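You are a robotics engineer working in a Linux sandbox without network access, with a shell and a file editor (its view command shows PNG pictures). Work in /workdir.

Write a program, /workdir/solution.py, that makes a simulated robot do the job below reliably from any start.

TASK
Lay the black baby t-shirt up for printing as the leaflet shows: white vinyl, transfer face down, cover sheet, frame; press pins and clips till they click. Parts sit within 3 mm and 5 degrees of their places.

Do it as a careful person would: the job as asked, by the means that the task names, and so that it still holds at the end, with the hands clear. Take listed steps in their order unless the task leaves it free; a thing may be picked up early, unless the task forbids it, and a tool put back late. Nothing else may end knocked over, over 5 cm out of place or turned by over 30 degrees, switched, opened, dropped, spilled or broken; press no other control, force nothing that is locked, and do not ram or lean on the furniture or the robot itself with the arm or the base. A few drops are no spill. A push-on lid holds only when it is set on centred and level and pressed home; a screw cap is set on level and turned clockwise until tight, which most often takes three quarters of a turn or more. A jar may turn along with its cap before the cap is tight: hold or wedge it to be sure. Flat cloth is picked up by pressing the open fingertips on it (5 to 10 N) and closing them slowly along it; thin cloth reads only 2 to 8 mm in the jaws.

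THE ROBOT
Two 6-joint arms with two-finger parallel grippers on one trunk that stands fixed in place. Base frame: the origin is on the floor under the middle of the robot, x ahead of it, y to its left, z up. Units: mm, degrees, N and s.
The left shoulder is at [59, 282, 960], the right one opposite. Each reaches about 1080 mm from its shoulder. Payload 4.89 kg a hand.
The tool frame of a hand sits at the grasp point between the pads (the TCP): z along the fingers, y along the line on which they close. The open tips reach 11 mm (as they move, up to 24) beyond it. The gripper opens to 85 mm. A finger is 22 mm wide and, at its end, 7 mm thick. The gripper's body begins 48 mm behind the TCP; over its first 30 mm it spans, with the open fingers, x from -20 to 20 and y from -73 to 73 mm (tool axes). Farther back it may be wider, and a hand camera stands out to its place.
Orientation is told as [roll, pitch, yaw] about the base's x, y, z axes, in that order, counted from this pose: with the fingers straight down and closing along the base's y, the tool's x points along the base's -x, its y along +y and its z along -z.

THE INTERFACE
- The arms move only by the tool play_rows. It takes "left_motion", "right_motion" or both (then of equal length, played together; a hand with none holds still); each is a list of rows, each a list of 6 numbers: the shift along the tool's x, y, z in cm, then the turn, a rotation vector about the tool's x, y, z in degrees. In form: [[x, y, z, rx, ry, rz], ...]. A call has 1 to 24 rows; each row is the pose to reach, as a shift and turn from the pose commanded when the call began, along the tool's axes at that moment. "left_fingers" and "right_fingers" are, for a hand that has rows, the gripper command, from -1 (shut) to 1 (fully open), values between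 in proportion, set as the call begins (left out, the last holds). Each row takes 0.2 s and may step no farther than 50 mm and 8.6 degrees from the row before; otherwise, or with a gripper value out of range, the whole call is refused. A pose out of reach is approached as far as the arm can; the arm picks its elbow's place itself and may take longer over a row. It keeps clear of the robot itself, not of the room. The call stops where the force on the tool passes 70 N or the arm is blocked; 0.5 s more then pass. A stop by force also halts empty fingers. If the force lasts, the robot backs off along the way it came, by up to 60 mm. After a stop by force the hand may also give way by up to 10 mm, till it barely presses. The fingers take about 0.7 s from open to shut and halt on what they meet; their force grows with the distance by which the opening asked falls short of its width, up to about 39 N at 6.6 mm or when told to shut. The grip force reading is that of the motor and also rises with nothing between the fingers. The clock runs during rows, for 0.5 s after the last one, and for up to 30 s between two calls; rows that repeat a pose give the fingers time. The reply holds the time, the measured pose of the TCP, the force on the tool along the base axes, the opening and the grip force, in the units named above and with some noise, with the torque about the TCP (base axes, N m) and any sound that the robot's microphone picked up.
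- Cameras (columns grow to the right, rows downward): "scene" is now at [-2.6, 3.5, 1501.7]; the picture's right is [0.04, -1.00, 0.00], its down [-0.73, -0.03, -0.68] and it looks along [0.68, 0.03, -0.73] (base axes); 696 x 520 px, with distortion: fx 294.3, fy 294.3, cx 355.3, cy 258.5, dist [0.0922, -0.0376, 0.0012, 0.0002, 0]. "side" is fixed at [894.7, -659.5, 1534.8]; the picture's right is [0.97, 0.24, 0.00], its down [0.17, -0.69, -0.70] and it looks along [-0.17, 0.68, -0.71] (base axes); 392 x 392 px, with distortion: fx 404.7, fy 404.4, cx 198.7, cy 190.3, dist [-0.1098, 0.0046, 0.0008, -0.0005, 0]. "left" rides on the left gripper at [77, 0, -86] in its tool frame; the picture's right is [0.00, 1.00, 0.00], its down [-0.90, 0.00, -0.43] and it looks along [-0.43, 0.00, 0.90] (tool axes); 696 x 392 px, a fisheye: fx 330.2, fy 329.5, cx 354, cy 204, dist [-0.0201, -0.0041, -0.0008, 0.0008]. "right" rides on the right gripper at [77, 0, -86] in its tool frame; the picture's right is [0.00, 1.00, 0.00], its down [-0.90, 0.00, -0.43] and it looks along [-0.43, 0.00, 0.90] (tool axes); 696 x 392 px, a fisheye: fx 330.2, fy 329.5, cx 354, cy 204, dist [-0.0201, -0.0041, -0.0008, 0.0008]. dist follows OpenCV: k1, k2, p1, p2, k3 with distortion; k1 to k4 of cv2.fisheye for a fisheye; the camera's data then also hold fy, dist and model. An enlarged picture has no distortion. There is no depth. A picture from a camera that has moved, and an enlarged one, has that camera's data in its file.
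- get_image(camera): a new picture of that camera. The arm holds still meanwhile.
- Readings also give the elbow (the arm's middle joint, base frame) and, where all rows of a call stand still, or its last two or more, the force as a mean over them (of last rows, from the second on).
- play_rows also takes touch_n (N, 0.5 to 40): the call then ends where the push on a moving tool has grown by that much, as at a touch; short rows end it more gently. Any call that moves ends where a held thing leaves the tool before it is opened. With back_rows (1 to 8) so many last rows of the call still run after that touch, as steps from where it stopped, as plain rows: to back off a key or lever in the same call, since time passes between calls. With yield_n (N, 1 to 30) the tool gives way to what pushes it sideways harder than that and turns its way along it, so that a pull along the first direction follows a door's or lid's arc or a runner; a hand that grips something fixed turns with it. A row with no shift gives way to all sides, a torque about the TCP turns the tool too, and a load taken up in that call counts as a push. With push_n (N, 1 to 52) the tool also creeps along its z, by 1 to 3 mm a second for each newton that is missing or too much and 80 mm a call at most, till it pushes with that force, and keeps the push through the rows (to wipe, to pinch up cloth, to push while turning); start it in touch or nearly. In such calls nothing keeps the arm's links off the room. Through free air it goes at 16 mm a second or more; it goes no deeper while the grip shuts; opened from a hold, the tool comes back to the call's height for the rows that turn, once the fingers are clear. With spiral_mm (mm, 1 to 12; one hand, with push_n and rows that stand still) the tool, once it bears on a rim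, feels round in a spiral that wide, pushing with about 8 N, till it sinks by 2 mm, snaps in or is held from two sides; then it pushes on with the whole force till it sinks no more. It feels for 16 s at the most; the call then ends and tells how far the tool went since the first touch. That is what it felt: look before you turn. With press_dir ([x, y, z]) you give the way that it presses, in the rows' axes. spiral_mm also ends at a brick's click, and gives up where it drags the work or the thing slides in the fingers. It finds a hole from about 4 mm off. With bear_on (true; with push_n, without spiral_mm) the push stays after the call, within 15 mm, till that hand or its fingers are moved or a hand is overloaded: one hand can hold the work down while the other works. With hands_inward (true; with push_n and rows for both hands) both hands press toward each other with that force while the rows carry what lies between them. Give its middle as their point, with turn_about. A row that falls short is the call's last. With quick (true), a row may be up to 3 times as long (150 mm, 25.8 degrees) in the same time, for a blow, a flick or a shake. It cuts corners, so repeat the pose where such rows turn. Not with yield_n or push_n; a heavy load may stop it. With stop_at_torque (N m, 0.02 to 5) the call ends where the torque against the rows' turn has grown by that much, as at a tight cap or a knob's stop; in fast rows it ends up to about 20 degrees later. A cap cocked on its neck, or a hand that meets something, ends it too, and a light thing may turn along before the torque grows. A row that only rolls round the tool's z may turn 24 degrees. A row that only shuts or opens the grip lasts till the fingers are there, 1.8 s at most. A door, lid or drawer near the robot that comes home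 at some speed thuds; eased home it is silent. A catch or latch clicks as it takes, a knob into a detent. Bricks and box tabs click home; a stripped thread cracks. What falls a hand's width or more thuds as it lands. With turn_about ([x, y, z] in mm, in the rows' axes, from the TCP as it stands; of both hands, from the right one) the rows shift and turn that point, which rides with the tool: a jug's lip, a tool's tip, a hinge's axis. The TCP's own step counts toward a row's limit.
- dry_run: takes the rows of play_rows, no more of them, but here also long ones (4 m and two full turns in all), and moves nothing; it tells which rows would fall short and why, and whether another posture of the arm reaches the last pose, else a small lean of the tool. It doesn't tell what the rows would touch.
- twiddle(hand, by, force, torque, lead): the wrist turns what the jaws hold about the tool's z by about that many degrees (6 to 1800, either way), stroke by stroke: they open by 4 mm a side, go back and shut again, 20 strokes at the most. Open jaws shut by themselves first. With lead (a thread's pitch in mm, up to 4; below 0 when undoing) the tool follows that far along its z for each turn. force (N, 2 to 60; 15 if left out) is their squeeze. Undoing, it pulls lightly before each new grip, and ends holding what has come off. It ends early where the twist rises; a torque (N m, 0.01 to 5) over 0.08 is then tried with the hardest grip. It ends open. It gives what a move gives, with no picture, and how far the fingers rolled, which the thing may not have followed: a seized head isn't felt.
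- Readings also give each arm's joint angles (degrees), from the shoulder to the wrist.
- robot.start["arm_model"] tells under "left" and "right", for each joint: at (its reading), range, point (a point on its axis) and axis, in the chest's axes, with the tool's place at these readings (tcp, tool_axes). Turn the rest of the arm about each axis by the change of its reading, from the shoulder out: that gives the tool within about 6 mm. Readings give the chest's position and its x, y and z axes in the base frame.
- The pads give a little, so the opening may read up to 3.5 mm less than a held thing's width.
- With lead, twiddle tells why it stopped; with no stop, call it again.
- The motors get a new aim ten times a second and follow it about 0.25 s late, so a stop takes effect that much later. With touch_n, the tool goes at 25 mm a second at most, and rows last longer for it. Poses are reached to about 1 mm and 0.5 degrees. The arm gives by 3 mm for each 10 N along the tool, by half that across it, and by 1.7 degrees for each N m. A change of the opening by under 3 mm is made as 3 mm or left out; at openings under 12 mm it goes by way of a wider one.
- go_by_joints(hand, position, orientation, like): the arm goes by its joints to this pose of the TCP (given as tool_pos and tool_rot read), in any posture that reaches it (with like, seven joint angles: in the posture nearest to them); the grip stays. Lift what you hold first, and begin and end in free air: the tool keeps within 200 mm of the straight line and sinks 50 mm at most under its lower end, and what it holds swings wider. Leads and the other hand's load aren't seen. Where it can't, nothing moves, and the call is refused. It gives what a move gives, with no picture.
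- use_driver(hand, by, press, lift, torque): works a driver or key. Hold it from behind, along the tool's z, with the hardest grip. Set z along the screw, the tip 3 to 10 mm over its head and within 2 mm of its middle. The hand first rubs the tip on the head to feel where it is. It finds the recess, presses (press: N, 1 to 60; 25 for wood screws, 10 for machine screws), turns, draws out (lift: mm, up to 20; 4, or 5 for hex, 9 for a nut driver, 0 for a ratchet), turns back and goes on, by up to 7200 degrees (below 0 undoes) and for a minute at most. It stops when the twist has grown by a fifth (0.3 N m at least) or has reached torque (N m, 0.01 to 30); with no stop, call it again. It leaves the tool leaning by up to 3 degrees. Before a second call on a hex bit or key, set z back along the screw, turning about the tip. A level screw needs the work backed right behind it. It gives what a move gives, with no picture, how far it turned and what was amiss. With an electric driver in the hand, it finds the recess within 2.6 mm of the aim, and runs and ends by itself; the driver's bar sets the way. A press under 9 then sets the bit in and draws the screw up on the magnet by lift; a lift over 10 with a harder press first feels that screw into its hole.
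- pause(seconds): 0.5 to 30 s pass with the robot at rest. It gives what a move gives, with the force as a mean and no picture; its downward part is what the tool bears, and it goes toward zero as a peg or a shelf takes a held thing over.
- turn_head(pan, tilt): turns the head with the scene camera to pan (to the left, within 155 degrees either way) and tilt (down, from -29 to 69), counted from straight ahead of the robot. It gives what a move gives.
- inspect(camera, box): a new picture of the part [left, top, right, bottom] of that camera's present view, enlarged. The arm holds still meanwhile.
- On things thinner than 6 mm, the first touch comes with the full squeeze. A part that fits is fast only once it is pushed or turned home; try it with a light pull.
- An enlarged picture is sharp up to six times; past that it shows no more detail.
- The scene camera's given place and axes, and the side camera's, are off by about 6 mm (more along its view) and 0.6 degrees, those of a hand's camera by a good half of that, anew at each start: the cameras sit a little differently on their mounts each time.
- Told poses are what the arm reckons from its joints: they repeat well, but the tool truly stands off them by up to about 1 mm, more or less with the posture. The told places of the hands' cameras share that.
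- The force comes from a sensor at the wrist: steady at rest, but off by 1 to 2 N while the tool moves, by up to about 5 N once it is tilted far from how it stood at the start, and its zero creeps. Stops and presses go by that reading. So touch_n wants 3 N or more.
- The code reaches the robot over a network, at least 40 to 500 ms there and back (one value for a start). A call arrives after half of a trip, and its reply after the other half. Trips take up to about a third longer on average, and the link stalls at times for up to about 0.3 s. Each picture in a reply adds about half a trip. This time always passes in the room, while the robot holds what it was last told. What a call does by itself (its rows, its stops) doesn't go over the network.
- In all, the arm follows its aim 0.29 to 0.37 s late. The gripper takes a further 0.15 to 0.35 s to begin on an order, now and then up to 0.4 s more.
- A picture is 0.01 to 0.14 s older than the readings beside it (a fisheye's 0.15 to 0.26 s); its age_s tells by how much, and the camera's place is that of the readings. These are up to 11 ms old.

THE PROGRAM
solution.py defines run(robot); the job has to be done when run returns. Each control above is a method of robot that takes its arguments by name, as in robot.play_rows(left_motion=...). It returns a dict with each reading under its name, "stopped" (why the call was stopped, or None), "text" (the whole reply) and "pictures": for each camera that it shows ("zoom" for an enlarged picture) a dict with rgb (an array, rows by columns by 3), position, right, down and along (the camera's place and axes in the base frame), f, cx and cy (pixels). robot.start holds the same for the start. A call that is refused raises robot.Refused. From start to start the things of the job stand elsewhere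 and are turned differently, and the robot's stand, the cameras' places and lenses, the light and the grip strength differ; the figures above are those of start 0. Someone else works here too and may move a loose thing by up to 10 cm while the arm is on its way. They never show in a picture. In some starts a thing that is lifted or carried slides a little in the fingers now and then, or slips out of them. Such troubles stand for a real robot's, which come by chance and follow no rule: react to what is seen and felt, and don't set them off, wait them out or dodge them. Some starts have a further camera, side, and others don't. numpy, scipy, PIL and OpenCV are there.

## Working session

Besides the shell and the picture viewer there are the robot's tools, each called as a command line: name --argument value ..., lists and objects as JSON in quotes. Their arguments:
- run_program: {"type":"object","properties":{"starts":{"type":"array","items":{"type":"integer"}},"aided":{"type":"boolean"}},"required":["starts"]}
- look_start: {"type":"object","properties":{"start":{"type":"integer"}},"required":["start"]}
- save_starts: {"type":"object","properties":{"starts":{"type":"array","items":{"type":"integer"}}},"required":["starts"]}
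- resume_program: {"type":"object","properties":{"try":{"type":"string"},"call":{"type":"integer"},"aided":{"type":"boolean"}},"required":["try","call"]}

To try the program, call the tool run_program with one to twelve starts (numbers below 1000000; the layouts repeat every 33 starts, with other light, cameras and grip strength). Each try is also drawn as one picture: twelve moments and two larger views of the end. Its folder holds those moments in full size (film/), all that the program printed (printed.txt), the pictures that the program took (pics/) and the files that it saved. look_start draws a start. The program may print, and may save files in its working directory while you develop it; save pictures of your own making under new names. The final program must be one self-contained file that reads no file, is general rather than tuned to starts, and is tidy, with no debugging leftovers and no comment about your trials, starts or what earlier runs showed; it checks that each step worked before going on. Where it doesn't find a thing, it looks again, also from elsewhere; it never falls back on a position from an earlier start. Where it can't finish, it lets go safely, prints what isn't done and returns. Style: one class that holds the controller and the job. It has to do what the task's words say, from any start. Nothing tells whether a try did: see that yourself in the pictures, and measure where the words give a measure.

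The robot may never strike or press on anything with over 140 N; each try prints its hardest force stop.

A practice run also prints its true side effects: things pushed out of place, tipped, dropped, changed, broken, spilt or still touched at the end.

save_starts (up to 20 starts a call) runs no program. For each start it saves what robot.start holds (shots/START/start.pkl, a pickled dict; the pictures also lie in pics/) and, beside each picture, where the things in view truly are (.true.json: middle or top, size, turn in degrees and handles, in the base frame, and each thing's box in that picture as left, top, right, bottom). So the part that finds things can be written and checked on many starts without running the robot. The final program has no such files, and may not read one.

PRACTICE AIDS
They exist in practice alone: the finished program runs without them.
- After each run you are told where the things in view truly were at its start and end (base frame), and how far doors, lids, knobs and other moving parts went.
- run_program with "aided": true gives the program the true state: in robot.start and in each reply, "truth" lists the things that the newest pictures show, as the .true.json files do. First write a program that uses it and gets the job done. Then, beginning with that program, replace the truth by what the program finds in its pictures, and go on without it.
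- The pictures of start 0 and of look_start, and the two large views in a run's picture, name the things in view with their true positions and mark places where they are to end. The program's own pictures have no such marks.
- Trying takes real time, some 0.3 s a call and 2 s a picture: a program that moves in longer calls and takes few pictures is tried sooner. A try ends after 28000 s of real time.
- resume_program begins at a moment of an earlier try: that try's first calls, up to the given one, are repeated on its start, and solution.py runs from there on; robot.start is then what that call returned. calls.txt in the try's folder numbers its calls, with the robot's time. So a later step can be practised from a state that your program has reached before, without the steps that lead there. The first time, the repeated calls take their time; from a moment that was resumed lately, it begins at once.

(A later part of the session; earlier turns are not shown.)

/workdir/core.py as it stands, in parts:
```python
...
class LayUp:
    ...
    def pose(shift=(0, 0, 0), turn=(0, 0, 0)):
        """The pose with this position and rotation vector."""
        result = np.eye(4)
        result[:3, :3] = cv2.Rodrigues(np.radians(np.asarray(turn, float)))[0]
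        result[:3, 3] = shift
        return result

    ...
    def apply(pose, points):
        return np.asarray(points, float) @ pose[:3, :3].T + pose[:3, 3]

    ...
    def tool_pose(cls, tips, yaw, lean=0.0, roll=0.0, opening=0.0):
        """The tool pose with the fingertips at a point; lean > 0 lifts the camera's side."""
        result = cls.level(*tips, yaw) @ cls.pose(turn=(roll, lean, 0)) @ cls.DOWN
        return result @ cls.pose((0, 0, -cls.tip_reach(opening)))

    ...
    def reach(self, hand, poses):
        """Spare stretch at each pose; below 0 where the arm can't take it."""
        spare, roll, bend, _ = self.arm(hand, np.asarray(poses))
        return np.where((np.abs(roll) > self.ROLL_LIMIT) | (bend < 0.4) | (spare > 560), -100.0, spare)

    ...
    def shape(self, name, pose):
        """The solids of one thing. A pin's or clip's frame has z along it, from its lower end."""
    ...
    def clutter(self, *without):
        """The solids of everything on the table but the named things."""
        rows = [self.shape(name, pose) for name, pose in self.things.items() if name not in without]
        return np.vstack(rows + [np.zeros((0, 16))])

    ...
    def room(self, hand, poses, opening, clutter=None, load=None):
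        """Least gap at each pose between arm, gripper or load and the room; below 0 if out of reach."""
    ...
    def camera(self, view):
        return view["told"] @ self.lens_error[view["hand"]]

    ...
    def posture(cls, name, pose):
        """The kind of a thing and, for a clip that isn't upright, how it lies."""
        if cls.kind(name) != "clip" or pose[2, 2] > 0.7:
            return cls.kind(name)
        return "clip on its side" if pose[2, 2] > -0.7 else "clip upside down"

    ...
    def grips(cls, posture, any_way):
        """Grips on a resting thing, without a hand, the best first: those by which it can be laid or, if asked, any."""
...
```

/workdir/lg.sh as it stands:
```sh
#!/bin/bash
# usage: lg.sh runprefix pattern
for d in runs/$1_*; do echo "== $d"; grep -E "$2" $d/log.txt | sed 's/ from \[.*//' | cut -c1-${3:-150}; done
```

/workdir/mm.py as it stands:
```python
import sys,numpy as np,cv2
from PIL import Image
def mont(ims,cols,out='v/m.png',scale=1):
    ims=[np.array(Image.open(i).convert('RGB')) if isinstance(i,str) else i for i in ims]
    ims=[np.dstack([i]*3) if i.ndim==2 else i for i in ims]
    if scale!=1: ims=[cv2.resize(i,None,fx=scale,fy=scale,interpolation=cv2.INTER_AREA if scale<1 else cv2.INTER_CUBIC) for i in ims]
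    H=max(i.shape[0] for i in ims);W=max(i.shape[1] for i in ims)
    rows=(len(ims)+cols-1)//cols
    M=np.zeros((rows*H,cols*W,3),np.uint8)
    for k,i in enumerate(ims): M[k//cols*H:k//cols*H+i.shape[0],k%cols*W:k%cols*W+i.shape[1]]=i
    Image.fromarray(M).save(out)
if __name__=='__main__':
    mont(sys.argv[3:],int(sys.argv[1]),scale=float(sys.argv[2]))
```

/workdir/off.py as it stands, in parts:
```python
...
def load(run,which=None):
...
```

run_program --starts '[51,52,67,70]' --aided true

```text
start 51: the program ran to its end; ended at 2272 s after 830 calls; force stops 0; side effects: none; picture: runs/032_start51/film.png
truly, at the start (base frame, mm): silicone pad middle [783.0, 159.0, 732.0], turned -90.0 degrees; black baby t-shirt middle [988.0, 144.0, 735.0], turned -92.0 degrees; white vinyl sheet middle [836.0, -322.0, 729.0], turned -88.0 degrees; sunrise transfer card middle [980.0, -322.0, 729.0], turned -91.0 degrees; brown cover sheet middle [689.0, -321.0, 729.0], turned -95.0 degrees; hold-down frame middle [959.0, -96.0, 732.0], turned -76.0 degrees; register pin middle [674.0, -10.0, 726.0], turned 69.0 degrees; register pin middle [611.0, -197.0, 726.0], turned -145.0 degrees; push clip middle [823.0, 33.0, 729.0], turned -54.0 degrees; push clip middle [626.0, -62.0, 729.0], turned -124.0 degrees; push clip middle [849.0, -212.0, 729.0], turned 63.0 degrees; push clip middle [686.0, 42.0, 729.0], turned -9.0 degrees; pin block middle [650.0, 115.0, 727.0], turned -90.0 degrees; microfibre cloth middle [782.0, 452.0, 903.0], its own corners [[658.0, 322.0, 903.0], [902.0, 326.0, 904.0], [900.0, 573.0, 903.0], [657.0, 569.0, 904.0]], 100% lying open; sponge middle [960.0, 340.0, 916.0]
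truly, at the end (base frame, mm): silicone pad middle [807.0, -99.0, 755.0], turned -90.0 degrees; black baby t-shirt middle [811.0, -100.0, 764.0], turned -91.0 degrees; white vinyl sheet middle [773.0, -100.0, 771.0], turned -90.0 degrees; sunrise transfer card middle [773.0, -100.0, 772.0], turned -90.0 degrees; brown cover sheet middle [772.0, -100.0, 773.0], turned -90.0 degrees; hold-down frame middle [783.0, -100.0, 777.0], turned -90.0 degrees; register pin middle [782.0, -173.0, 756.0], turned -94.0 degrees; register pin middle [782.0, -27.0, 756.0], turned 11.0 degrees; push clip middle [825.0, -8.0, 778.0], turned -143.0 degrees; push clip middle [739.0, -8.0, 778.0], turned -169.0 degrees; push clip middle [949.0, -390.0, 728.0], turned 117.0 degrees; push clip middle [739.0, -192.0, 778.0], turned -98.0 degrees; grooved post middle [900.0, -532.0, 802.0], turned -90.0 degrees; grooved post middle [962.0, -532.0, 802.0], turned -90.0 degrees; grooved post middle [1024.0, -532.0, 802.0], turned -90.0 degrees; peg board middle [993.0, -532.0, 757.0], turned -90.0 degrees
truly, parts that move: small spray bottle trigger turns from 0 (shut) to 20 (open) degrees: -0 at the start, -0 to -0 on the way, -0 at the end
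ERR Astray('no way was found to take the clip 4')
laid 11 cpu 282 wall 2207

start 52: the program ran to its end; ended at 1399 s after 601 calls; force stops 0; side effects: none; picture: runs/032_start52/film.png
truly, at the start (base frame, mm): silicone pad middle [732.0, 251.0, 732.0], turned -87.0 degrees; black baby t-shirt middle [933.0, 213.0, 735.0], turned -88.0 degrees; white vinyl sheet middle [793.0, -243.0, 729.0], turned -90.0 degrees; sunrise transfer card middle [930.0, -222.0, 729.0], turned -91.0 degrees; brown cover sheet middle [646.0, -207.0, 729.0], turned -93.0 degrees; hold-down frame middle [935.0, -21.0, 732.0], turned -90.0 degrees; register pin middle [705.0, 144.0, 726.0], turned -90.0 degrees; register pin middle [651.0, 126.0, 726.0], turned -2.0 degrees; push clip middle [638.0, -66.0, 729.0], turned -61.0 degrees; push clip middle [589.0, 95.0, 729.0], turned 129.0 degrees; push clip middle [594.0, 303.0, 729.0], turned -13.0 degrees; push clip middle [632.0, 27.0, 729.0], turned -117.0 degrees; microfibre cloth middle [732.0, 552.0, 903.0], its own corners [[608.0, 422.0, 903.0], [852.0, 426.0, 904.0], [850.0, 673.0, 903.0], [607.0, 669.0, 904.0]], 100% lying open; sponge middle [910.0, 440.0, 916.0]; pin block middle [600.0, 215.0, 727.0], turned -90.0 degrees; small spray bottle middle [1050.0, 470.0, 1012.0], turned -90.0 degrees
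truly, at the end (base frame, mm): silicone pad middle [757.0, 1.0, 755.0], turned -90.0 degrees; black baby t-shirt middle [760.0, 0.0, 764.0], turned -90.0 degrees; white vinyl sheet middle [722.0, -1.0, 771.0], turned -90.0 degrees; sunrise transfer card middle [723.0, -1.0, 772.0], turned -90.0 degrees; brown cover sheet middle [723.0, -1.0, 773.0], turned -90.0 degrees; hold-down frame middle [731.0, -1.0, 777.0], turned -90.0 degrees; register pin middle [732.0, -73.0, 756.0], turned -11.0 degrees; register pin middle [732.0, 73.0, 756.0], turned -101.0 degrees; push clip middle [775.0, 92.0, 778.0], turned -136.0 degrees; push clip middle [689.0, 92.0, 778.0], turned 39.0 degrees; push clip middle [775.0, -92.0, 778.0], turned 79.0 degrees; push clip middle [689.0, -92.0, 778.0], turned 169.0 degrees; microfibre cloth middle [732.0, 552.0, 903.0], its own corners [[608.0, 422.0, 903.0], [852.0, 426.0, 904.0], [850.0, 673.0, 903.0], [607.0, 669.0, 904.0]], 100% lying open; pin block middle [598.0, 215.0, 727.0], turned -87.0 degrees
truly, parts that move: small spray bottle trigger turns from 0 (shut) to 20 (open) degrees: -0 at the start, -0 to -0 on the way, -0 at the end; right double base unit door turns from 0 (shut) to 108 (open) degrees: 0 at the start, 0 to 0 on the way, 0 at the end
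laid 12 cpu 128 wall 1463

start 67: the program ran to its end; ended at 3294 s after 1023 calls; force stops 0; side effects: lay clip0 on the floor; picture: runs/032_start67/film.png
truly, at the start (base frame, mm): silicone pad middle [731.0, 148.0, 732.0], turned -92.0 degrees; black baby t-shirt middle [1024.0, 151.0, 735.0], turned -39.0 degrees; white vinyl sheet middle [788.0, -326.0, 729.0], turned -92.0 degrees; sunrise transfer card middle [930.0, -322.0, 729.0], turned -91.0 degrees; brown cover sheet middle [649.0, -321.0, 729.0], turned -89.0 degrees; hold-down frame middle [912.0, -111.0, 732.0], turned -77.0 degrees; register pin middle [857.0, 72.0, 726.0], turned 148.0 degrees; register pin middle [650.0, -60.0, 726.0], turned -107.0 degrees; push clip middle [588.0, -12.0, 729.0], turned 118.0 degrees; push clip middle [602.0, -171.0, 729.0], turned -173.0 degrees; push clip middle [591.0, 215.0, 729.0], turned -112.0 degrees; push clip middle [559.0, -330.0, 729.0], turned 169.0 degrees; pin block middle [600.0, 115.0, 727.0], turned -90.0 degrees; microfibre cloth middle [732.0, 452.0, 903.0], its own corners [[608.0, 322.0, 903.0], [852.0, 326.0, 904.0], [850.0, 573.0, 903.0], [607.0, 569.0, 904.0]], 100% lying open; sponge middle [910.0, 340.0, 916.0]; grooved post middle [850.0, -532.0, 802.0], turned -90.0 degrees
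truly, at the end (base frame, mm): silicone pad middle [756.0, -100.0, 755.0], turned -90.0 degrees; black baby t-shirt middle [761.0, -101.0, 764.0], turned -90.0 degrees; white vinyl sheet middle [722.0, -99.0, 771.0], turned -90.0 degrees; sunrise transfer card middle [723.0, -99.0, 772.0], turned -90.0 degrees; brown cover sheet middle [722.0, -100.0, 773.0], turned -90.0 degrees; hold-down frame middle [732.0, -99.0, 777.0], turned -90.0 degrees; register pin middle [732.0, -173.0, 756.0], turned -90.0 degrees; register pin middle [732.0, -27.0, 756.0], turned 24.0 degrees; push clip middle [181.0, 312.0, 8.0], turned -166.0 degrees; push clip middle [775.0, -8.0, 778.0], turned -35.0 degrees; push clip middle [775.0, -192.0, 778.0], turned -52.0 degrees; push clip middle [689.0, -8.0, 778.0], turned 137.0 degrees; grooved post middle [850.0, -532.0, 802.0], turned -90.0 degrees; grooved post middle [912.0, -532.0, 802.0], turned -90.0 degrees; microfibre cloth middle [732.0, 452.0, 903.0], its own corners [[608.0, 322.0, 903.0], [852.0, 326.0, 904.0], [850.0, 573.0, 903.0], [607.0, 569.0, 904.0]], 100% lying open; mountain panel middle [849.0, -635.0, 795.0], turned -90.0 degrees
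truly, parts that move: right double base unit door turns from 0 (shut) to 108 (open) degrees: 0 at the start, 0 to 0 on the way, 0 at the end
ERR Astray('the clip 3 was not found')
laid 11 cpu 1116 wall 3617

start 70: the program ran to its end; ended at 1845 s after 705 calls; force stops 0; side effects: none; picture: runs/032_start70/film.png
truly, at the start (base frame, mm): silicone pad middle [754.0, 142.0, 732.0], turned -176.0 degrees; black baby t-shirt middle [949.0, 178.0, 735.0], turned 5.0 degrees; white vinyl sheet middle [790.0, -258.0, 729.0], turned -85.0 degrees; sunrise transfer card middle [930.0, -272.0, 729.0], turned -91.0 degrees; brown cover sheet middle [645.0, -281.0, 729.0], turned -88.0 degrees; hold-down frame middle [898.0, -50.0, 732.0], turned -94.0 degrees; register pin middle [633.0, -61.0, 726.0], turned 48.0 degrees; register pin middle [638.0, 100.0, 726.0], turned -123.0 degrees; push clip middle [609.0, 252.0, 729.0], turned 96.0 degrees; push clip middle [585.0, 95.0, 729.0], turned 112.0 degrees; push clip middle [604.0, -141.0, 729.0], turned -12.0 degrees; push clip middle [557.0, -188.0, 729.0], turned 36.0 degrees; sponge middle [910.0, 390.0, 916.0]; microfibre cloth middle [732.0, 502.0, 903.0], its own corners [[608.0, 372.0, 903.0], [852.0, 376.0, 904.0], [850.0, 623.0, 903.0], [607.0, 619.0, 904.0]], 100% lying open; pin block middle [600.0, 165.0, 727.0], turned -90.0 degrees; small spray bottle middle [1050.0, 420.0, 1012.0], turned -90.0 degrees
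truly, at the end (base frame, mm): silicone pad middle [756.0, -49.0, 755.0], turned -90.0 degrees; black baby t-shirt middle [761.0, -50.0, 764.0], turned -90.0 degrees; white vinyl sheet middle [722.0, -49.0, 771.0], turned -90.0 degrees; sunrise transfer card middle [722.0, -50.0, 772.0], turned -90.0 degrees; brown cover sheet middle [722.0, -50.0, 773.0], turned -90.0 degrees; hold-down frame middle [732.0, -49.0, 777.0], turned 90.0 degrees; register pin middle [732.0, 23.0, 756.0], turned 28.0 degrees; register pin middle [732.0, -123.0, 756.0], turned -96.0 degrees; push clip middle [706.0, 234.0, 728.0], turned 75.0 degrees; push clip middle [775.0, 42.0, 778.0], turned 22.0 degrees; push clip middle [689.0, 42.0, 778.0], turned -45.0 degrees; push clip middle [689.0, -142.0, 778.0], turned -25.0 degrees; pin block middle [600.0, 165.0, 727.0], turned -90.0 degrees; sponge middle [910.0, 390.0, 916.0]; microfibre cloth middle [732.0, 502.0, 903.0], its own corners [[608.0, 372.0, 903.0], [852.0, 376.0, 904.0], [850.0, 623.0, 903.0], [607.0, 619.0, 904.0]], 100% lying open; small spray bottle middle [1050.0, 420.0, 1012.0], turned -90.0 degrees
truly, parts that move: right double base unit door turns from 0 (shut) to 108 (open) degrees: 0 at the start, 0 to 0 on the way, 0 at the end
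ERR Astray('no way was found to take the clip 4')
laid 11 cpu 165 wall 1821
```

```bash
cd /workdir && ./lg.sh 032 "SETBACK|dropped|INJECT|seek|hidden|on top|MOVE clip|true-model clip" 130 | cut -c1-120 | awk '{k=$0; sub(/^\[[^]]*\] /,"",k); if (k!=p) print; p=k}' | head -190
```

```text
== runs/032_start51
[96 t=255] INJECT pin 2 0.58
[97 t=257] dropped at [ 769. -190.  789.  -17.   44.]
[97 t=257] SETBACK the pin 2 left the fingers
[230 t=616] INJECT shirt 1.12
[231 t=618] dropped at [820. 140. 802. 120.   0.]
[231 t=618] SETBACK the shirt left the fingers
[235 t=625] seek shirt 0.96 [(0.64, 0.65), (0.19, 0.08), (0.12, 0.04), (0.15, 0.06)] [821. 137. 720. 120.   1.]
[239 t=638] seek shirt 0.96 [(0.2, 0.15), (0.15, 0.09), (0.11, 0.02), (0.11, 0.05)] [816. 138. 732. 122.  12.]
[241 t=646] seek shirt 0.98 [(0.2, 0.23), (0.14, 0.1), (0.11, 0.05), (0.13, 0.05)] [820. 134. 724. 122.   5.]
[243 t=655] SETBACK the shirt is not where it was
[265 t=727] seek shirt 0.96 [(0.19, 0.2), (0.14, 0.09), (0.1, 0.02), (0.1, 0.03)] [821. 130. 719. 118.   6.]
[267 t=734] seek shirt 0.98 [(0.21, 0.22), (0.15, 0.09), (0.11, 0.06), (0.12, 0.05)] [819. 133. 724. 123.   5.]
[269 t=744] SETBACK the shirt is not where it was
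[291 t=816] seek shirt 0.96 [(0.22, 0.17), (0.15, 0.09), (0.12, 0.02), (0.11, 0.04)] [822. 129. 722. 118.   8.]
[293 t=822] seek shirt 0.98 [(0.21, 0.24), (0.14, 0.1), (0.11, 0.06), (0.13, 0.05)] [820. 134. 724. 122.   5.]
[295 t=832] SETBACK the shirt is not where it was
[317 t=904] seek shirt 0.96 [(0.19, 0.17), (0.15, 0.08), (0.12, 0.02), (0.1, 0.05)] [816. 138. 731. 122.  11.]
[319 t=911] seek shirt 0.97 [(0.21, 0.24), (0.14, 0.09), (0.12, 0.05), (0.13, 0.04)] [819. 133. 724. 122.   5.]
[321 t=920] SETBACK the shirt is not where it was
[343 t=992] seek shirt 0.96 [(0.21, 0.18), (0.15, 0.09), (0.09, 0.03), (0.1, 0.02)] [815. 138. 732. 122.  11.]
[345 t=999] seek shirt 0.98 [(0.22, 0.22), (0.15, 0.09), (0.11, 0.06), (0.13, 0.05)] [819. 133. 724. 123.   5.]
[347 t=1008] SETBACK the shirt is not where it was
[369 t=1080] seek shirt 0.96 [(0.31, 0.34), (0.14, 0.07), (0.09, 0.01), (0.11, 0.03)] [818. 136. 723. 122.   4.]
[371 t=1087] seek shirt 0.98 [(0.22, 0.21), (0.15, 0.08), (0.11, 0.07), (0.13, 0.05)] [819. 134. 724. 123.   4.]
[373 t=1097] SETBACK the shirt is not where it was
[395 t=1170] seek shirt 0.96 [(0.67, 0.64), (0.16, 0.1), (0.11, 0.03), (0.1, 0.03)] [821. 137. 720. 120.   0.]
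[458 t=1319] INJECT transfer 0.31
[459 t=1321] dropped at [ 893. -219.  801.  -91.    0.]
[459 t=1321] SETBACK the transfer left the fingers
[464 t=1332] seek transfer 0.84 [(0.59, 0.0), (0.73, 1.0)] [ 917. -246.  737.  -92.   11.]
[469 t=1348] seek transfer 0.81 [(0.63, 0.0), (0.76, 1.0)] [ 917. -245.  737.  -92.   11.]
[546 t=1512]       true-model clip 3 [-0.5 -1.  -0.8] tilt 0 0 yaw -124.0 0
[546 t=1512] MOVE clip 3 lay left lean 0.0 w 16.0 out [0. 0. 0.]
[574 t=1578]       true-model clip 2 [-1.   0.2 -0.8] tilt 0 0 yaw -9.0 0
[574 t=1578] MOVE clip 2 lay right lean 0.0 w 16.0 out [0. 0. 0.]
[606 t=1653]       true-model clip 1 [-0.6  0.9 -0.8] tilt 0 0 yaw -54.0 0
[606 t=1653] MOVE clip 1 lay left lean -0.0 w 16.0 out [0. 0. 0.]
[647 t=1751]       true-model clip 4 [-0.9  0.5 -0.8] tilt 0 0 yaw 62.0 0
[647 t=1751] MOVE clip 4 lay right lean -10.0 w 16.0 out [-0. -4.  0.]
[659 t=1780] INJECT clip 4 0.87
[660 t=1781] dropped at [ 825. -192.  830.   45.    0.]
[660 t=1781] SETBACK the clip 4 left the fingers
[669 t=1805] SETBACK the clip 4 is not where it was
[692 t=1876]       true-model clip 4 [ 0.3 -0.5 -0.7] tilt 90 90 yaw 117.0 26
[692 t=1876] SETBACK no way was found to take the clip 4
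[715 t=1942]       true-model clip 4 [ 0.3 -0.4 -0.5] tilt 90 90 yaw 117.0 30
[715 t=1942] SETBACK no way was found to take the clip 4
[738 t=2008]       true-model clip 4 [ 0.1 -0.4 -0.4] tilt 90 90 yaw 117.0 23
[738 t=2008] SETBACK no way was found to take the clip 4
[761 t=2074]       true-model clip 4 [ 0.1 -0.1 -0.2] tilt 90 90 yaw 117.0 26
[761 t=2074] SETBACK no way was found to take the clip 4
[784 t=2140]       true-model clip 4 [ 0.2 -0.7 -1.1] tilt 90 90 yaw 117.0 26
[784 t=2140] SETBACK no way was found to take the clip 4
[807 t=2205]       true-model clip 4 [ 0.3 -0.6 -0.8] tilt 90 90 yaw 117.0 26
[807 t=2205] SETBACK no way was found to take the clip 4
[830 t=2271]       true-model clip 4 [ 0.3 -0.2 -0.5] tilt 90 90 yaw 117.0 30
[830 t=2271] SETBACK no way was found to take the clip 4
== runs/032_start52
[105 t=254] SETBACK the fingers missed the pin 1
[280 t=706] INJECT vinyl 0.48
[281 t=708] dropped at [758. -88. 801. -90.   0.]
[281 t=708] SETBACK the vinyl left the fingers
[285 t=716] seek vinyl 0.76 [(0.54, 0.0), (0.67, 1.0)] [ 764. -153.  755.  -95.   23.]
[289 t=726] seek vinyl 0.73 [(0.58, 0.0), (0.69, 1.0)] [ 764. -153.  755.  -95.   23.]
[300 t=753] INJECT vinyl 1.02
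[301 t=754] dropped at [732.  -1. 800. -90.   0.]
[301 t=754] SETBACK the vinyl left the fingers
[305 t=763] seek vinyl 0.71 [(0.52, 0.6), (0.6, 1.0)] [736. -10. 782. -90.   3.]
[309 t=773] seek vinyl 0.74 [(0.55, 0.3), (0.61, 1.0)] [736. -10. 784. -90.   3.]
[321 t=805] INJECT vinyl 0.35
[322 t=807] dropped at [732.   0. 800. -90.   0.]
[322 t=807] SETBACK the vinyl left the fingers
[326 t=815] seek vinyl 0.71 [(0.66, 0.78), (0.72, 1.0)] [726.  -2. 778. -88.  17.]
[330 t=825] seek vinyl 0.74 [(0.74, 0.7), (0.86, 1.0)] [726.  -3. 779. -88.  17.]
[342 t=853] INJECT vinyl 1.07
[343 t=855] dropped at [733.   1. 800. -90.   0.]
[343 t=855] SETBACK the vinyl left the fingers
[347 t=863] seek vinyl 0.9 [(0.63, 0.72), (0.66, 1.0)] [732.   1. 763. -91.   1.]
[351 t=873] seek vinyl 0.9 [(0.62, 0.73), (0.73, 1.0)] [732.   1. 763. -91.   1.]
[463 t=1111]       true-model clip 1 [-1.7  0.8 -0.1] tilt 0 0 yaw 129.0 0
[463 t=1111] MOVE clip 1 lay left lean 0.0 w 16.0 out [0. 0. 0.]
[494 t=1177]       true-model clip 2 [ 0.6  0.6 -0.1] tilt 0 0 yaw -117.0 0
[494 t=1177] MOVE clip 2 lay left lean -0.0 w 16.0 out [0. 0. 0.]
[530 t=1244]       true-model clip 4 [-0.5  1.3 -0.1] tilt 0 0 yaw -61.0 0
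[530 t=1244] MOVE clip 4 lay left lean 0.0 w 16.0 out [0. 0. 0.]
[561 t=1312]       true-model clip 3 [-0.1  0.6 -0.1] tilt 0 0 yaw -13.0 0
[561 t=1312] MOVE clip 3 lay right lean -10.0 w 16.0 out [0. 0. 0.]
== runs/032_start67
[297 t=759] dropped at [ 940. -322.  801.  -91.    0.]
[297 t=759] SETBACK the transfer left the fingers
[303 t=777] seek transfer 0.86 [(0.79, 0.0), (0.99, 1.0)] [ 914. -321.  721.  -91.    0.]
[308 t=790] seek transfer 0.86 [(0.81, 0.0), (0.99, 1.0)] [ 914. -321.  721.  -91.    1.]
[374 t=928] INJECT frame 0.45
[375 t=931] dropped at [ 732. -115.  800. -170.    1.]
[375 t=931] SETBACK the frame left the fingers
[379 t=939] seek frame 0.35 [(0.88, 0.94)] [ 746. -110.  782.  177.    2.]
[383 t=948] seek frame 0.49 [(0.88, 1.0)] [ 746. -110.  781.  177.    2.]
[415 t=1032]       true-model clip 4 [-1.5 -0.1 -0.3] tilt 0 0 yaw 169.0 0
[415 t=1032] MOVE clip 4 lay right lean 0.0 w 16.0 out [0. 0. 0.]
[448 t=1098]       true-model clip 3 [-0.9  0.7 -0.3] tilt 0 0 yaw -173.0 0
[448 t=1098] MOVE clip 3 lay left lean 0.0 w 16.0 out [0. 0. 0.]
[460 t=1135] INJECT clip 3 0.54
[461 t=1137] dropped at [698. -80. 830. 175.   0.]
[461 t=1137] SETBACK the clip 3 left the fingers
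[465 t=1143]       true-model clip 3 [ 0.1 -0.6  0. ] tilt 0 0 yaw -21.0 0
[469 t=1156]       true-model clip 1 [ 0.4 -0.5 -1.6] tilt 0 0 yaw 118.0 0
[469 t=1156] MOVE clip 1 lay left lean 0.0 w 16.0 out [0. 0. 0.]
[478 t=1183] dropped at [622. -11. 830.  56.   0.]
[478 t=1183] SETBACK the clip 1 left the fingers
[487 t=1203] SETBACK the clip 1 is not where it was
[541 t=1444]       true-model clip 2 [ 0.  -0.4  2.1] tilt 0 0 yaw -21.0 0
[541 t=1444] MOVE clip 2 lay left lean -0.0 w 16.0 out [0. 0. 0.]
[581 t=1532] on top True 19.7 -0.8757213306074618
[587 t=1547]       true-model clip 1 [-0.6 -1.   0.4] tilt 0 0 yaw -112.0 0
[587 t=1547] MOVE clip 1 lay right lean -20.0 w 16.0 out [0. 0. 0.]
[619 t=1621] SETBACK the clip 3 was not found
== runs/032_start70
[169 t=427] INJECT pin 1 0.87
[170 t=429] dropped at [726.  22. 789.  46.   3.]
[170 t=429] SETBACK the pin 1 left the fingers
[204 t=540] SETBACK the pin 1 is not where it was
[227 t=610] INJECT pin 1 0.45
[228 t=612] dropped at [726.  54. 770. 126.  42.]
[228 t=612] SETBACK the pin 1 left the fingers
[435 t=1120]       true-model clip 3 [-0.1 -1.8  0. ] tilt 0 0 yaw -12.0 0
[435 t=1120] MOVE clip 3 lay left lean 0.0 w 16.0 out [0. 0. 0.]
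[467 t=1194]       true-model clip 1 [0.  0.8 0. ] tilt 0 0 yaw 36.0 0
[467 t=1194] MOVE clip 1 lay left lean 0.0 w 16.0 out [0. 0. 0.]
[498 t=1256]       true-model clip 2 [-0.2  0.6  0. ] tilt 0 0 yaw 112.0 0
[498 t=1256] MOVE clip 2 lay left lean 0.0 w 16.0 out [0. 0. 0.]
[530 t=1321]       true-model clip 4 [0.3 0.9 0. ] tilt 0 0 yaw 96.0 0
[530 t=1321] MOVE clip 4 lay right lean -10.0 w 16.0 out [0. 0. 0.]
[541 t=1355] dropped at [696.  44. 802.  48.   0.]
[541 t=1355] SETBACK the clip 4 left the fingers
[550 t=1376] SETBACK the clip 4 is not where it was
[574 t=1449]       true-model clip 4 [0.7 0.4 0.3] tilt 90 90 yaw 75.0 160
[574 t=1449] SETBACK no way was found to take the clip 4
[595 t=1514]       true-model clip 4 [0.8 0.4 1.3] tilt 90 90 yaw 75.0 164
[595 t=1514] SETBACK no way was found to take the clip 4
[617 t=1577]       true-model clip 4 [1.1 0.7 0.7] tilt 90 90 yaw 75.0 165
[617 t=1577] SETBACK no way was found to take the clip 4
[640 t=1644]       true-model clip 4 [0.6 0.5 0.5] tilt 90 90 yaw 75.0 160
[640 t=1644] SETBACK no way was found to take the clip 4
[662 t=1712]       true-model clip 4 [0.7 0.4 0.2] tilt 90 90 yaw 75.0 -12
[662 t=1712] SETBACK no way was found to take the clip 4
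[684 t=1781]       true-model clip 4 [1.  0.1 0.3] tilt 90 90 yaw 75.0 165
[684 t=1781] SETBACK no way was found to take the clip 4
[705 t=1844]       true-model clip 4 [0.8 0.2 1.2] tilt 90 90 yaw 75.0 165
[705 t=1844] SETBACK no way was found to take the clip 4
```

```bash
cd /workdir && grep -h -B1 "left the fingers" runs/02[3-6]*/log.txt runs/03[12]*/log.txt | grep -v "^--" | cut -c1-100 | paste - - | awk '{$1=$2="";print}' | cut -c1-150 | head -50; cat > t12.py <<'E'
from off import *
import sys,time
for r in ('032_start70','032_start51'):
    J,V=load(r,lambda v:False); J.say=print
    rest={h:J.tool_pose((420,400*J.SIDE[h],1040),0) for h in J.HANDS}; J.tool=lambda h:rest[h]
    name='clip 4'; pose=J.things[name]; cl=J.clutter(name); print(pose.round(2),J.posture(name,pose), J.apply(np.linalg.inv(J.table),pose[:3,3]))
    for h in J.HANDS:
        for g in J.grips(J.posture(name,pose),True):
            T=pose@g.grip; print(h,round(g.cost,1),T[:3,2].round(2),T[:3,0].round(2),round(J.reach(h,[T])[0]),round(J.room(h,[T],26.,cl)[0],1),round(J.room(h,[T],26.)[0],1))
E
python3 t12.py
```

```text
  width 3.3 38.1 [ 0.1 0.7 -0.3] [140 t=323] SETBACK the pad left the fingers
  >> stopped in row 5 (right hand): the held thing left the tool; the commanded pose is [106 t=248] SETBACK the pad left the fingers
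  dropped at [781. 145. 800. 90. 0.] [85 t=207] SETBACK the pad left the fingers
  dropped at [ 799. -258. 800. -86. 0.] [296 t=682] SETBACK the vinyl left the fingers
  dropped at [959. -50. 801. 98. 0.] [381 t=783] SETBACK the frame left the fingers
  dropped at [ 705. 259. 814. -126. 93.] [119 t=275] SETBACK the pin 1 left the fingers
  dropped at [694. -46. 800. -89. 0.] [354 t=766] SETBACK the cover left the fingers
  dropped at [ 668. -3. 771. -113. 74.] [132 t=287] SETBACK the pin 1 left the fingers
  dropped at [ 783. 256. 801. -128. 0.] [455 t=993] SETBACK the clip 3 left the fingers
  dropped at [737. 195. 778. 49. 95.] [159 t=350] SETBACK the pin 2 left the fingers
  dropped at [ 769. -190. 789. -17. 44.] [97 t=257] SETBACK the pin 2 left the fingers
  dropped at [820. 140. 802. 120. 0.] [231 t=618] SETBACK the shirt left the fingers
  dropped at [ 893. -219. 801. -91. 0.] [459 t=1321] SETBACK the transfer left the fingers
  dropped at [ 825. -192. 830. 45. 0.] [660 t=1781] SETBACK the clip 4 left the fingers
  dropped at [758. -88. 801. -90. 0.] [281 t=708] SETBACK the vinyl left the fingers
  dropped at [732. -1. 800. -90. 0.] [301 t=754] SETBACK the vinyl left the fingers
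  dropped at [732. 0. 800. -90. 0.] [322 t=807] SETBACK the vinyl left the fingers
  dropped at [733. 1. 800. -90. 0.] [343 t=855] SETBACK the vinyl left the fingers
  dropped at [ 940. -322. 801. -91. 0.] [297 t=759] SETBACK the transfer left the fingers
  dropped at [ 732. -115. 800. -170. 1.] [375 t=931] SETBACK the frame left the fingers
  dropped at [698. -80. 830. 175. 0.] [461 t=1137] SETBACK the clip 3 left the fingers
  dropped at [622. -11. 830. 56. 0.] [478 t=1183] SETBACK the clip 1 left the fingers
  dropped at [726. 22. 789. 46. 3.] [170 t=429] SETBACK the pin 1 left the fingers
  dropped at [726. 54. 770. 126. 42.] [228 t=612] SETBACK the pin 1 left the fingers
  dropped at [696. 44. 802. 48. 0.] [541 t=1355] SETBACK the clip 4 left the fingers
[[ -0.    -0.25  -0.97 713.87]
 [  0.    -0.97   0.25 231.47]
 [ -1.    -0.     0.   726.76]
 [  0.     0.     0.     1.  ]] clip on its side [-125.36  282.02    6.77]
left 0.0 [ 0.74 -0.19 -0.64] [ 0.62 -0.16  0.77] -100 -100.0 -100.0
left 0.0 [ 0.74 -0.19 -0.64] [-0.62  0.16 -0.77] 405 -33.3 -33.3
left 1.7 [ 0.68 -0.18 -0.71] [ 0.68 -0.18  0.71] -100 -100.0 -100.0
left 1.7 [ 0.68 -0.18 -0.71] [-0.68  0.18 -0.71] 403 -33.1 -33.1
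left 1.7 [ 0.79 -0.21 -0.57] [ 0.55 -0.15  0.82] -100 -100.0 -100.0
left 1.7 [ 0.79 -0.21 -0.57] [-0.55  0.15 -0.82] 403 -51.7 -51.7
left 3.3 [ 0.62 -0.16 -0.77] [ 0.74 -0.19  0.64] -100 -100.0 -100.0
left 3.3 [ 0.62 -0.16 -0.77] [-0.74  0.19 -0.64] 397 -28.0 -28.0
left 3.3 [ 0.84 -0.22 -0.5 ] [ 0.48 -0.13  0.87] -100 -100.0 -100.0
left 3.3 [ 0.84 -0.22 -0.5 ] [-0.48  0.13 -0.87] 398 -75.6 -75.6
left 5.0 [ 0.55 -0.15 -0.82] [ 0.79 -0.21  0.57] -100 -100.0 -100.0
left 5.0 [ 0.55 -0.15 -0.82] [-0.79  0.21 -0.57] 388 -21.7 -21.7
left 5.0 [ 0.88 -0.23 -0.42] [ 0.41 -0.11  0.91] -100 -100.0 -100.0
left 5.0 [ 0.88 -0.23 -0.42] [-0.41  0.11 -0.91] 388 -99.9 -99.9
left 6.7 [ 0.48 -0.13 -0.87] [ 0.84 -0.22  0.5 ] -100 -100.0 -100.0
left 6.7 [ 0.48 -0.13 -0.87] [-0.84  0.22 -0.5 ] 376 -25.9 -25.9
right 0.0 [ 0.74 -0.19 -0.64] [ 0.62 -0.16  0.77] 66 -33.3 -33.3
right 0.0 [ 0.74 -0.19 -0.64] [-0.62  0.16 -0.77] 66 -33.3 -33.3
right 1.7 [ 0.68 -0.18 -0.71] [ 0.68 -0.18  0.71] 67 -37.0 -37.0
right 1.7 [ 0.68 -0.18 -0.71] [-0.68  0.18 -0.71] 67 -37.0 -37.0
right 1.7 [ 0.79 -0.21 -0.57] [ 0.55 -0.15  0.82] 63 -31.4 -31.4
right 1.7 [ 0.79 -0.21 -0.57] [-0.55  0.15 -0.82] 63 -31.4 -31.4
right 3.3 [ 0.62 -0.16 -0.77] [ 0.74 -0.19  0.64] 66 -26.5 -26.5
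right 3.3 [ 0.62 -0.16 -0.77] [-0.74  0.19 -0.64] 66 -26.5 -26.5
right 3.3 [ 0.84 -0.22 -0.5 ] [ 0.48 -0.13  0.87] 57 -49.4 -49.4
right 3.3 [ 0.84 -0.22 -0.5 ] [-0.48  0.13 -0.87] 57 -49.4 -49.4
right 5.0 [ 0.55 -0.15 -0.82] [ 0.79 -0.21  0.57] 63 -21.1 -21.1
right 5.0 [ 0.55 -0.15 -0.82] [-0.79  0.21 -0.57] 63 -21.1 -21.1
right 5.0 [ 0.88 -0.23 -0.42] [ 0.41 -0.11  0.91] 48 -76.8 -76.8
right 5.0 [ 0.88 -0.23 -0.42] [-0.41  0.11 -0.91] 48 -76.8 -76.8
right 6.7 [ 0.48 -0.13 -0.87] [ 0.84 -0.22  0.5 ] 58 -14.8 -14.8
right 6.7 [ 0.48 -0.13 -0.87] [-0.84  0.22 -0.5 ] 58 -14.8 -14.8
[[  -0.     -0.5     0.86  940.95]
 [  -0.      0.86    0.5  -394.28]
 [  -1.     -0.     -0.    728.48]
 [   0.      0.      0.      1.  ]] clip on its side [  51.07 -293.91    7.72]
left 0.0 [-0.66 -0.39 -0.64] [-0.56 -0.32  0.77] -376 -100.0 -100.0
left 0.0 [-0.66 -0.39 -0.64] [ 0.56  0.32 -0.77] -376 -100.0 -100.0
left 1.7 [-0.61 -0.36 -0.71] [-0.61 -0.36  0.71] -365 -100.0 -100.0
left 1.7 [-0.61 -0.36 -0.71] [ 0.61  0.36 -0.71] -365 -100.0 -100.0
left 1.7 [-0.71 -0.41 -0.57] [-0.5  -0.29  0.82] -387 -100.0 -100.0
left 1.7 [-0.71 -0.41 -0.57] [ 0.5   0.29 -0.82] -387 -100.0 -100.0
left 3.3 [-0.56 -0.32 -0.77] [-0.66 -0.39  0.64] -355 -100.0 -100.0
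left 3.3 [-0.56 -0.32 -0.77] [ 0.66  0.39 -0.64] -355 -100.0 -100.0
left 3.3 [-0.75 -0.44 -0.5 ] [-0.43 -0.25  0.87] -399 -100.0 -100.0
left 3.3 [-0.75 -0.44 -0.5 ] [ 0.43  0.25 -0.87] -399 -100.0 -100.0
left 5.0 [-0.5  -0.29 -0.82] [-0.71 -0.41  0.57] -345 -100.0 -100.0
left 5.0 [-0.5  -0.29 -0.82] [ 0.71  0.41 -0.57] -345 -100.0 -100.0
left 5.0 [-0.78 -0.46 -0.42] [-0.37 -0.21  0.91] -412 -100.0 -100.0
left 5.0 [-0.78 -0.46 -0.42] [ 0.37  0.21 -0.91] -412 -100.0 -100.0
left 6.7 [-0.43 -0.25 -0.87] [-0.75 -0.44  0.5 ] -336 -100.0 -100.0
left 6.7 [-0.43 -0.25 -0.87] [ 0.75  0.44 -0.5 ] -336 -100.0 -100.0
right 0.0 [-0.66 -0.39 -0.64] [-0.56 -0.32  0.77] -184 -100.0 -100.0
right 0.0 [-0.66 -0.39 -0.64] [ 0.56  0.32 -0.77] -184 -100.0 -100.0
right 1.7 [-0.61 -0.36 -0.71] [-0.61 -0.36  0.71] -164 -100.0 -100.0
right 1.7 [-0.61 -0.36 -0.71] [ 0.61  0.36 -0.71] -164 -100.0 -100.0
right 1.7 [-0.71 -0.41 -0.57] [-0.5  -0.29  0.82] -203 -100.0 -100.0
right 1.7 [-0.71 -0.41 -0.57] [ 0.5   0.29 -0.82] -203 -100.0 -100.0
right 3.3 [-0.56 -0.32 -0.77] [-0.66 -0.39  0.64] -144 -100.0 -100.0
right 3.3 [-0.56 -0.32 -0.77] [ 0.66  0.39 -0.64] -144 -100.0 -100.0
right 3.3 [-0.75 -0.44 -0.5 ] [-0.43 -0.25  0.87] -222 -100.0 -100.0
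right 3.3 [-0.75 -0.44 -0.5 ] [ 0.43  0.25 -0.87] -222 -100.0 -100.0
right 5.0 [-0.5  -0.29 -0.82] [-0.71 -0.41  0.57] -123 -100.0 -100.0
right 5.0 [-0.5  -0.29 -0.82] [ 0.71  0.41 -0.57] -123 -100.0 -100.0
right 5.0 [-0.78 -0.46 -0.42] [-0.37 -0.21  0.91] -240 -100.0 -100.0
right 5.0 [-0.78 -0.46 -0.42] [ 0.37  0.21 -0.91] -240 -100.0 -100.0
right 6.7 [-0.43 -0.25 -0.87] [-0.75 -0.44  0.5 ] -102 -100.0 -100.0
right 6.7 [-0.43 -0.25 -0.87] [ 0.75  0.44 -0.5 ] -102 -100.0 -100.0
```

```bash
cd /workdir && grep -E "^\[(1[6-9][0-9]|2[0-3][0-9]) " runs/032_start70/log.txt | cut -c1-250 | grep -v "   pin \|touch"; cat > t13.py <<'E'
from t8 import *
J,V=load('032_start70',lambda v:170<v['n']<205)
ims=[]
for v in V:
    if 'tones' in v: print(v['n'],v['hand'],J.camera(v)[:3,3].round(),[(t['centre'],t['tilt']) for t in v['truth'] if 'register' in t['name']]); ims.append(cv2.resize(v['rgb'],(320,int(320*v['rgb'].shape[0]/v['rgb'].shape[1]))))
J,V=load('032_start51',lambda v:231<v['n']<244)
for v in V:
    if 'tones' in v: ims.append(cv2.resize(v['rgb'],(320,int(320*v['rgb'].shape[0]/v['rgb'].shape[1]))))
mont(ims[:8],4)
E
python3 t13.py
```

```text
[160 t=403] remeasure pin 1 0.54 [ 0.02  0.22 -0.26  0.53  0.    0.05]
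[165 t=416] down True [-0.42 -0.42 -1.79] [-0.5  0.1  0.7]
[166 t=418] width 8.1 39.1 [-0.5  0.2  0.7]
[168 t=422] lifted 8.1 [-1.1  0.2 -0.5] [-0.01, -0.08, 0.11]
[169 t=427] INJECT pin 1 0.87
[170 t=429] dropped at [726.  22. 789.  46.   3.]
[170 t=429] SETBACK the pin 1 left the fingers
[170 t=429] == c6 2
[174 t=439]    cand 22.0 0.4 [737.22  36.28 747.79] 5.327996
[174 t=439]    cand 22.0 0.4 [737.45  36.34 747.79] 5.246152
[174 t=439]    cand 22.0 0.4 [737.22  36.28 747.79] 5.327996
[174 t=439]    cand 22.0 0.4 [737.22  36.28 747.79] 5.327996
[174 t=439]       true-model pin 1 [ 0.8 -0.3  1.2] tilt 95 95 yaw -49.0 36
[174 t=439] == c7 2
[179 t=455]    cand 22.0 0.42 [737.73  36.54 747.79] 5.0787745
[179 t=455]    cand 22.0 0.42 [737.73  36.54 747.79] 5.0787745
[179 t=455]    cand 26.8 0.0 [825.98 -23.35 752.59] 0.8327633
[179 t=455]       true-model pin 1 [ 0.3 -0.5  1.2] tilt 95 95 yaw -49.0 37
[179 t=455] MOVE pin 1 shift right lean 0.0 w 47.0 out [0. 0. 0.] from [719.  22. 750.  37.  95.] goal [735. 114. 728. 150.  95.]
[181 t=464] remeasure pin 1 0.62 [ 0.05  0.41 -0.53  0.96 -0.    0.09]
[184 t=474] down True [-0.08  0.27 -2.86] [ 0.2 -0.3  0.9]
[186 t=477] width 46.8 18.5 [ 1.2 -0.3  0.4]
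[188 t=481] lifted 46.8 [ 0.6  0.1 -0.2] [-0.02, 0.1, -0.01]
[192 t=495] set down [ 0.18  0.34 -0.95]
[194 t=499] == c8 2
[200 t=518]    cand 0.0 -0.01 [716.54 129.59 725.79] 2.2196012
[200 t=518]    cand 0.0 0.02 [715.73 129.29 725.79] 1.853802
[200 t=518]    cand 22.0 -0.0 [737.41  57.84 747.79] 0.9968596
[200 t=518]    cand 22.0 -0.0 [729.76  57.64 747.79] 1.12288
[200 t=518]    cand 22.0 -0.0 [737.41  57.84 747.79] 0.9968596
[200 t=518]    cand 26.8 0.05 [739.39  21.34 752.59] 1.5782373
[200 t=518]    cand 26.8 0.0 [751.69  21.1  752.59] 0.9677317
[200 t=518]       true-model pin 1 [-22.4 108.7 -26.6] tilt 95 95 yaw 64.0 -6
[200 t=518] MOVE pin 1 shift right lean -0.0 w 47.0 out [0. 0. 0.] from [716.  24. 755.  -6.  95.] goal [735. 114. 728. 150.  95.]
[204 t=540] remeasure pin 1 0.08 [-0.13 -0.77  1.5   5.45 -0.    0.49]
[204 t=540] SETBACK the pin 1 is not where it was
[204 t=540] == c9 2
[209 t=552]    cand 0.0 0.0 [715.57 128.18 725.79] 3.936456
[209 t=552]    cand 26.8 0.0 [826.39 -43.43 752.59] 0.9146647
[211 t=560]    cand 0.0 0.22 [715.57 128.18 725.79] 3.936456
[211 t=560]    cand 26.8 -0.0 [826.39 -43.43 752.59] 0.9146647
[211 t=560]    cand 26.8 -0.0 [817.57 -48.76 752.59] 0.8137054
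[211 t=560]       true-model pin 1 [1.4 1.8 0.2] tilt 95 95 yaw 64.0 154
[211 t=560] == c10 2
[216 t=577]    cand 0.0 -0.02 [715.84 128.83 725.79] 2.4711661
[216 t=577]    cand 0.0 0.07 [716.64 129.76 725.79] 4.8007736
[216 t=577]       true-model pin 1 [0.4 0.2 0.2] tilt 95 95 yaw 64.0 154
[216 t=577] MOVE pin 1 lay right lean -35.0 w 8.0 out [0. 0. 0.] from [738. 119. 728. 154.  95.] goal [731.  22. 731. 105.   0.]
[219 t=590] remeasure pin 1 0.54 [-0.25 -0.5   2.79 -0.    0.    0.  ]
[223 t=601] down False [ 0.47  0.   -1.73] [1.2 0.4 3.2]
[224 t=603] width 8.1 39.0 [2.2 0.4 3.5]
[226 t=607] lifted 8.1 [ 1.5  0.7 -0.8] [-0.06, 0.11, -0.09]
[227 t=610] INJECT pin 1 0.45
[228 t=612] dropped at [726.  54. 770. 126.  42.]
[228 t=612] SETBACK the pin 1 left the fingers
[228 t=612] == c11 2
[232 t=619]    cand 0.0 0.39 [690.28 101.02 725.79] 3.056846
[232 t=619]    cand 0.0 0.16 [690.27 101.3  725.79] 3.4421098
[232 t=619]       true-model pin 1 [0.7 1.  0.2] tilt 95 95 yaw 42.0 132
[232 t=619] == c12 2
[237 t=634]    cand 0.0 0.04 [689.89 101.15 725.79] 2.7606626
[237 t=634]    cand 0.0 0.01 [691.8  101.65 725.79] 4.6199307
[237 t=634]    cand 22.0 -0.0 [660.53   7.81 747.79] 1.057659
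[237 t=634]       true-model pin 1 [1.1 0.8 0.2] tilt 95 95 yaw 42.0 132
[237 t=634] MOVE pin 1 lay right lean -35.0 w 8.0 out [0. 0. 0.] from [706.  84. 728. 132.  95.] goal [731.  22. 731. 105.   0.]
172 right [699.  22. 943.] [([738.0, 36.0, 749.0], 95), ([732.0, -123.0, 756.0], 0)]
174 right [781. -66. 980.] [([738.0, 36.0, 749.0], 95), ([732.0, -123.0, 756.0], 0)]
176 right [736.  10. 965.] [([738.0, 36.0, 749.0], 95), ([732.0, -123.0, 756.0], 0)]
179 right [ 680.  128. 1000.] [([738.0, 36.0, 749.0], 95), ([732.0, -123.0, 756.0], 0)]
181 right [699. 111. 899.] [([738.0, 36.0, 749.0], 95), ([732.0, -123.0, 756.0], 0)]
198 left [729. 161. 999.] [([717.0, 130.0, 726.0], 95), ([732.0, -123.0, 756.0], 0)]
200 left [563. 194. 946.] [([717.0, 130.0, 726.0], 95), ([732.0, -123.0, 756.0], 0)]
204 right [728. -57. 905.] [([717.0, 130.0, 726.0], 95), ([732.0, -123.0, 756.0], 0)]
```

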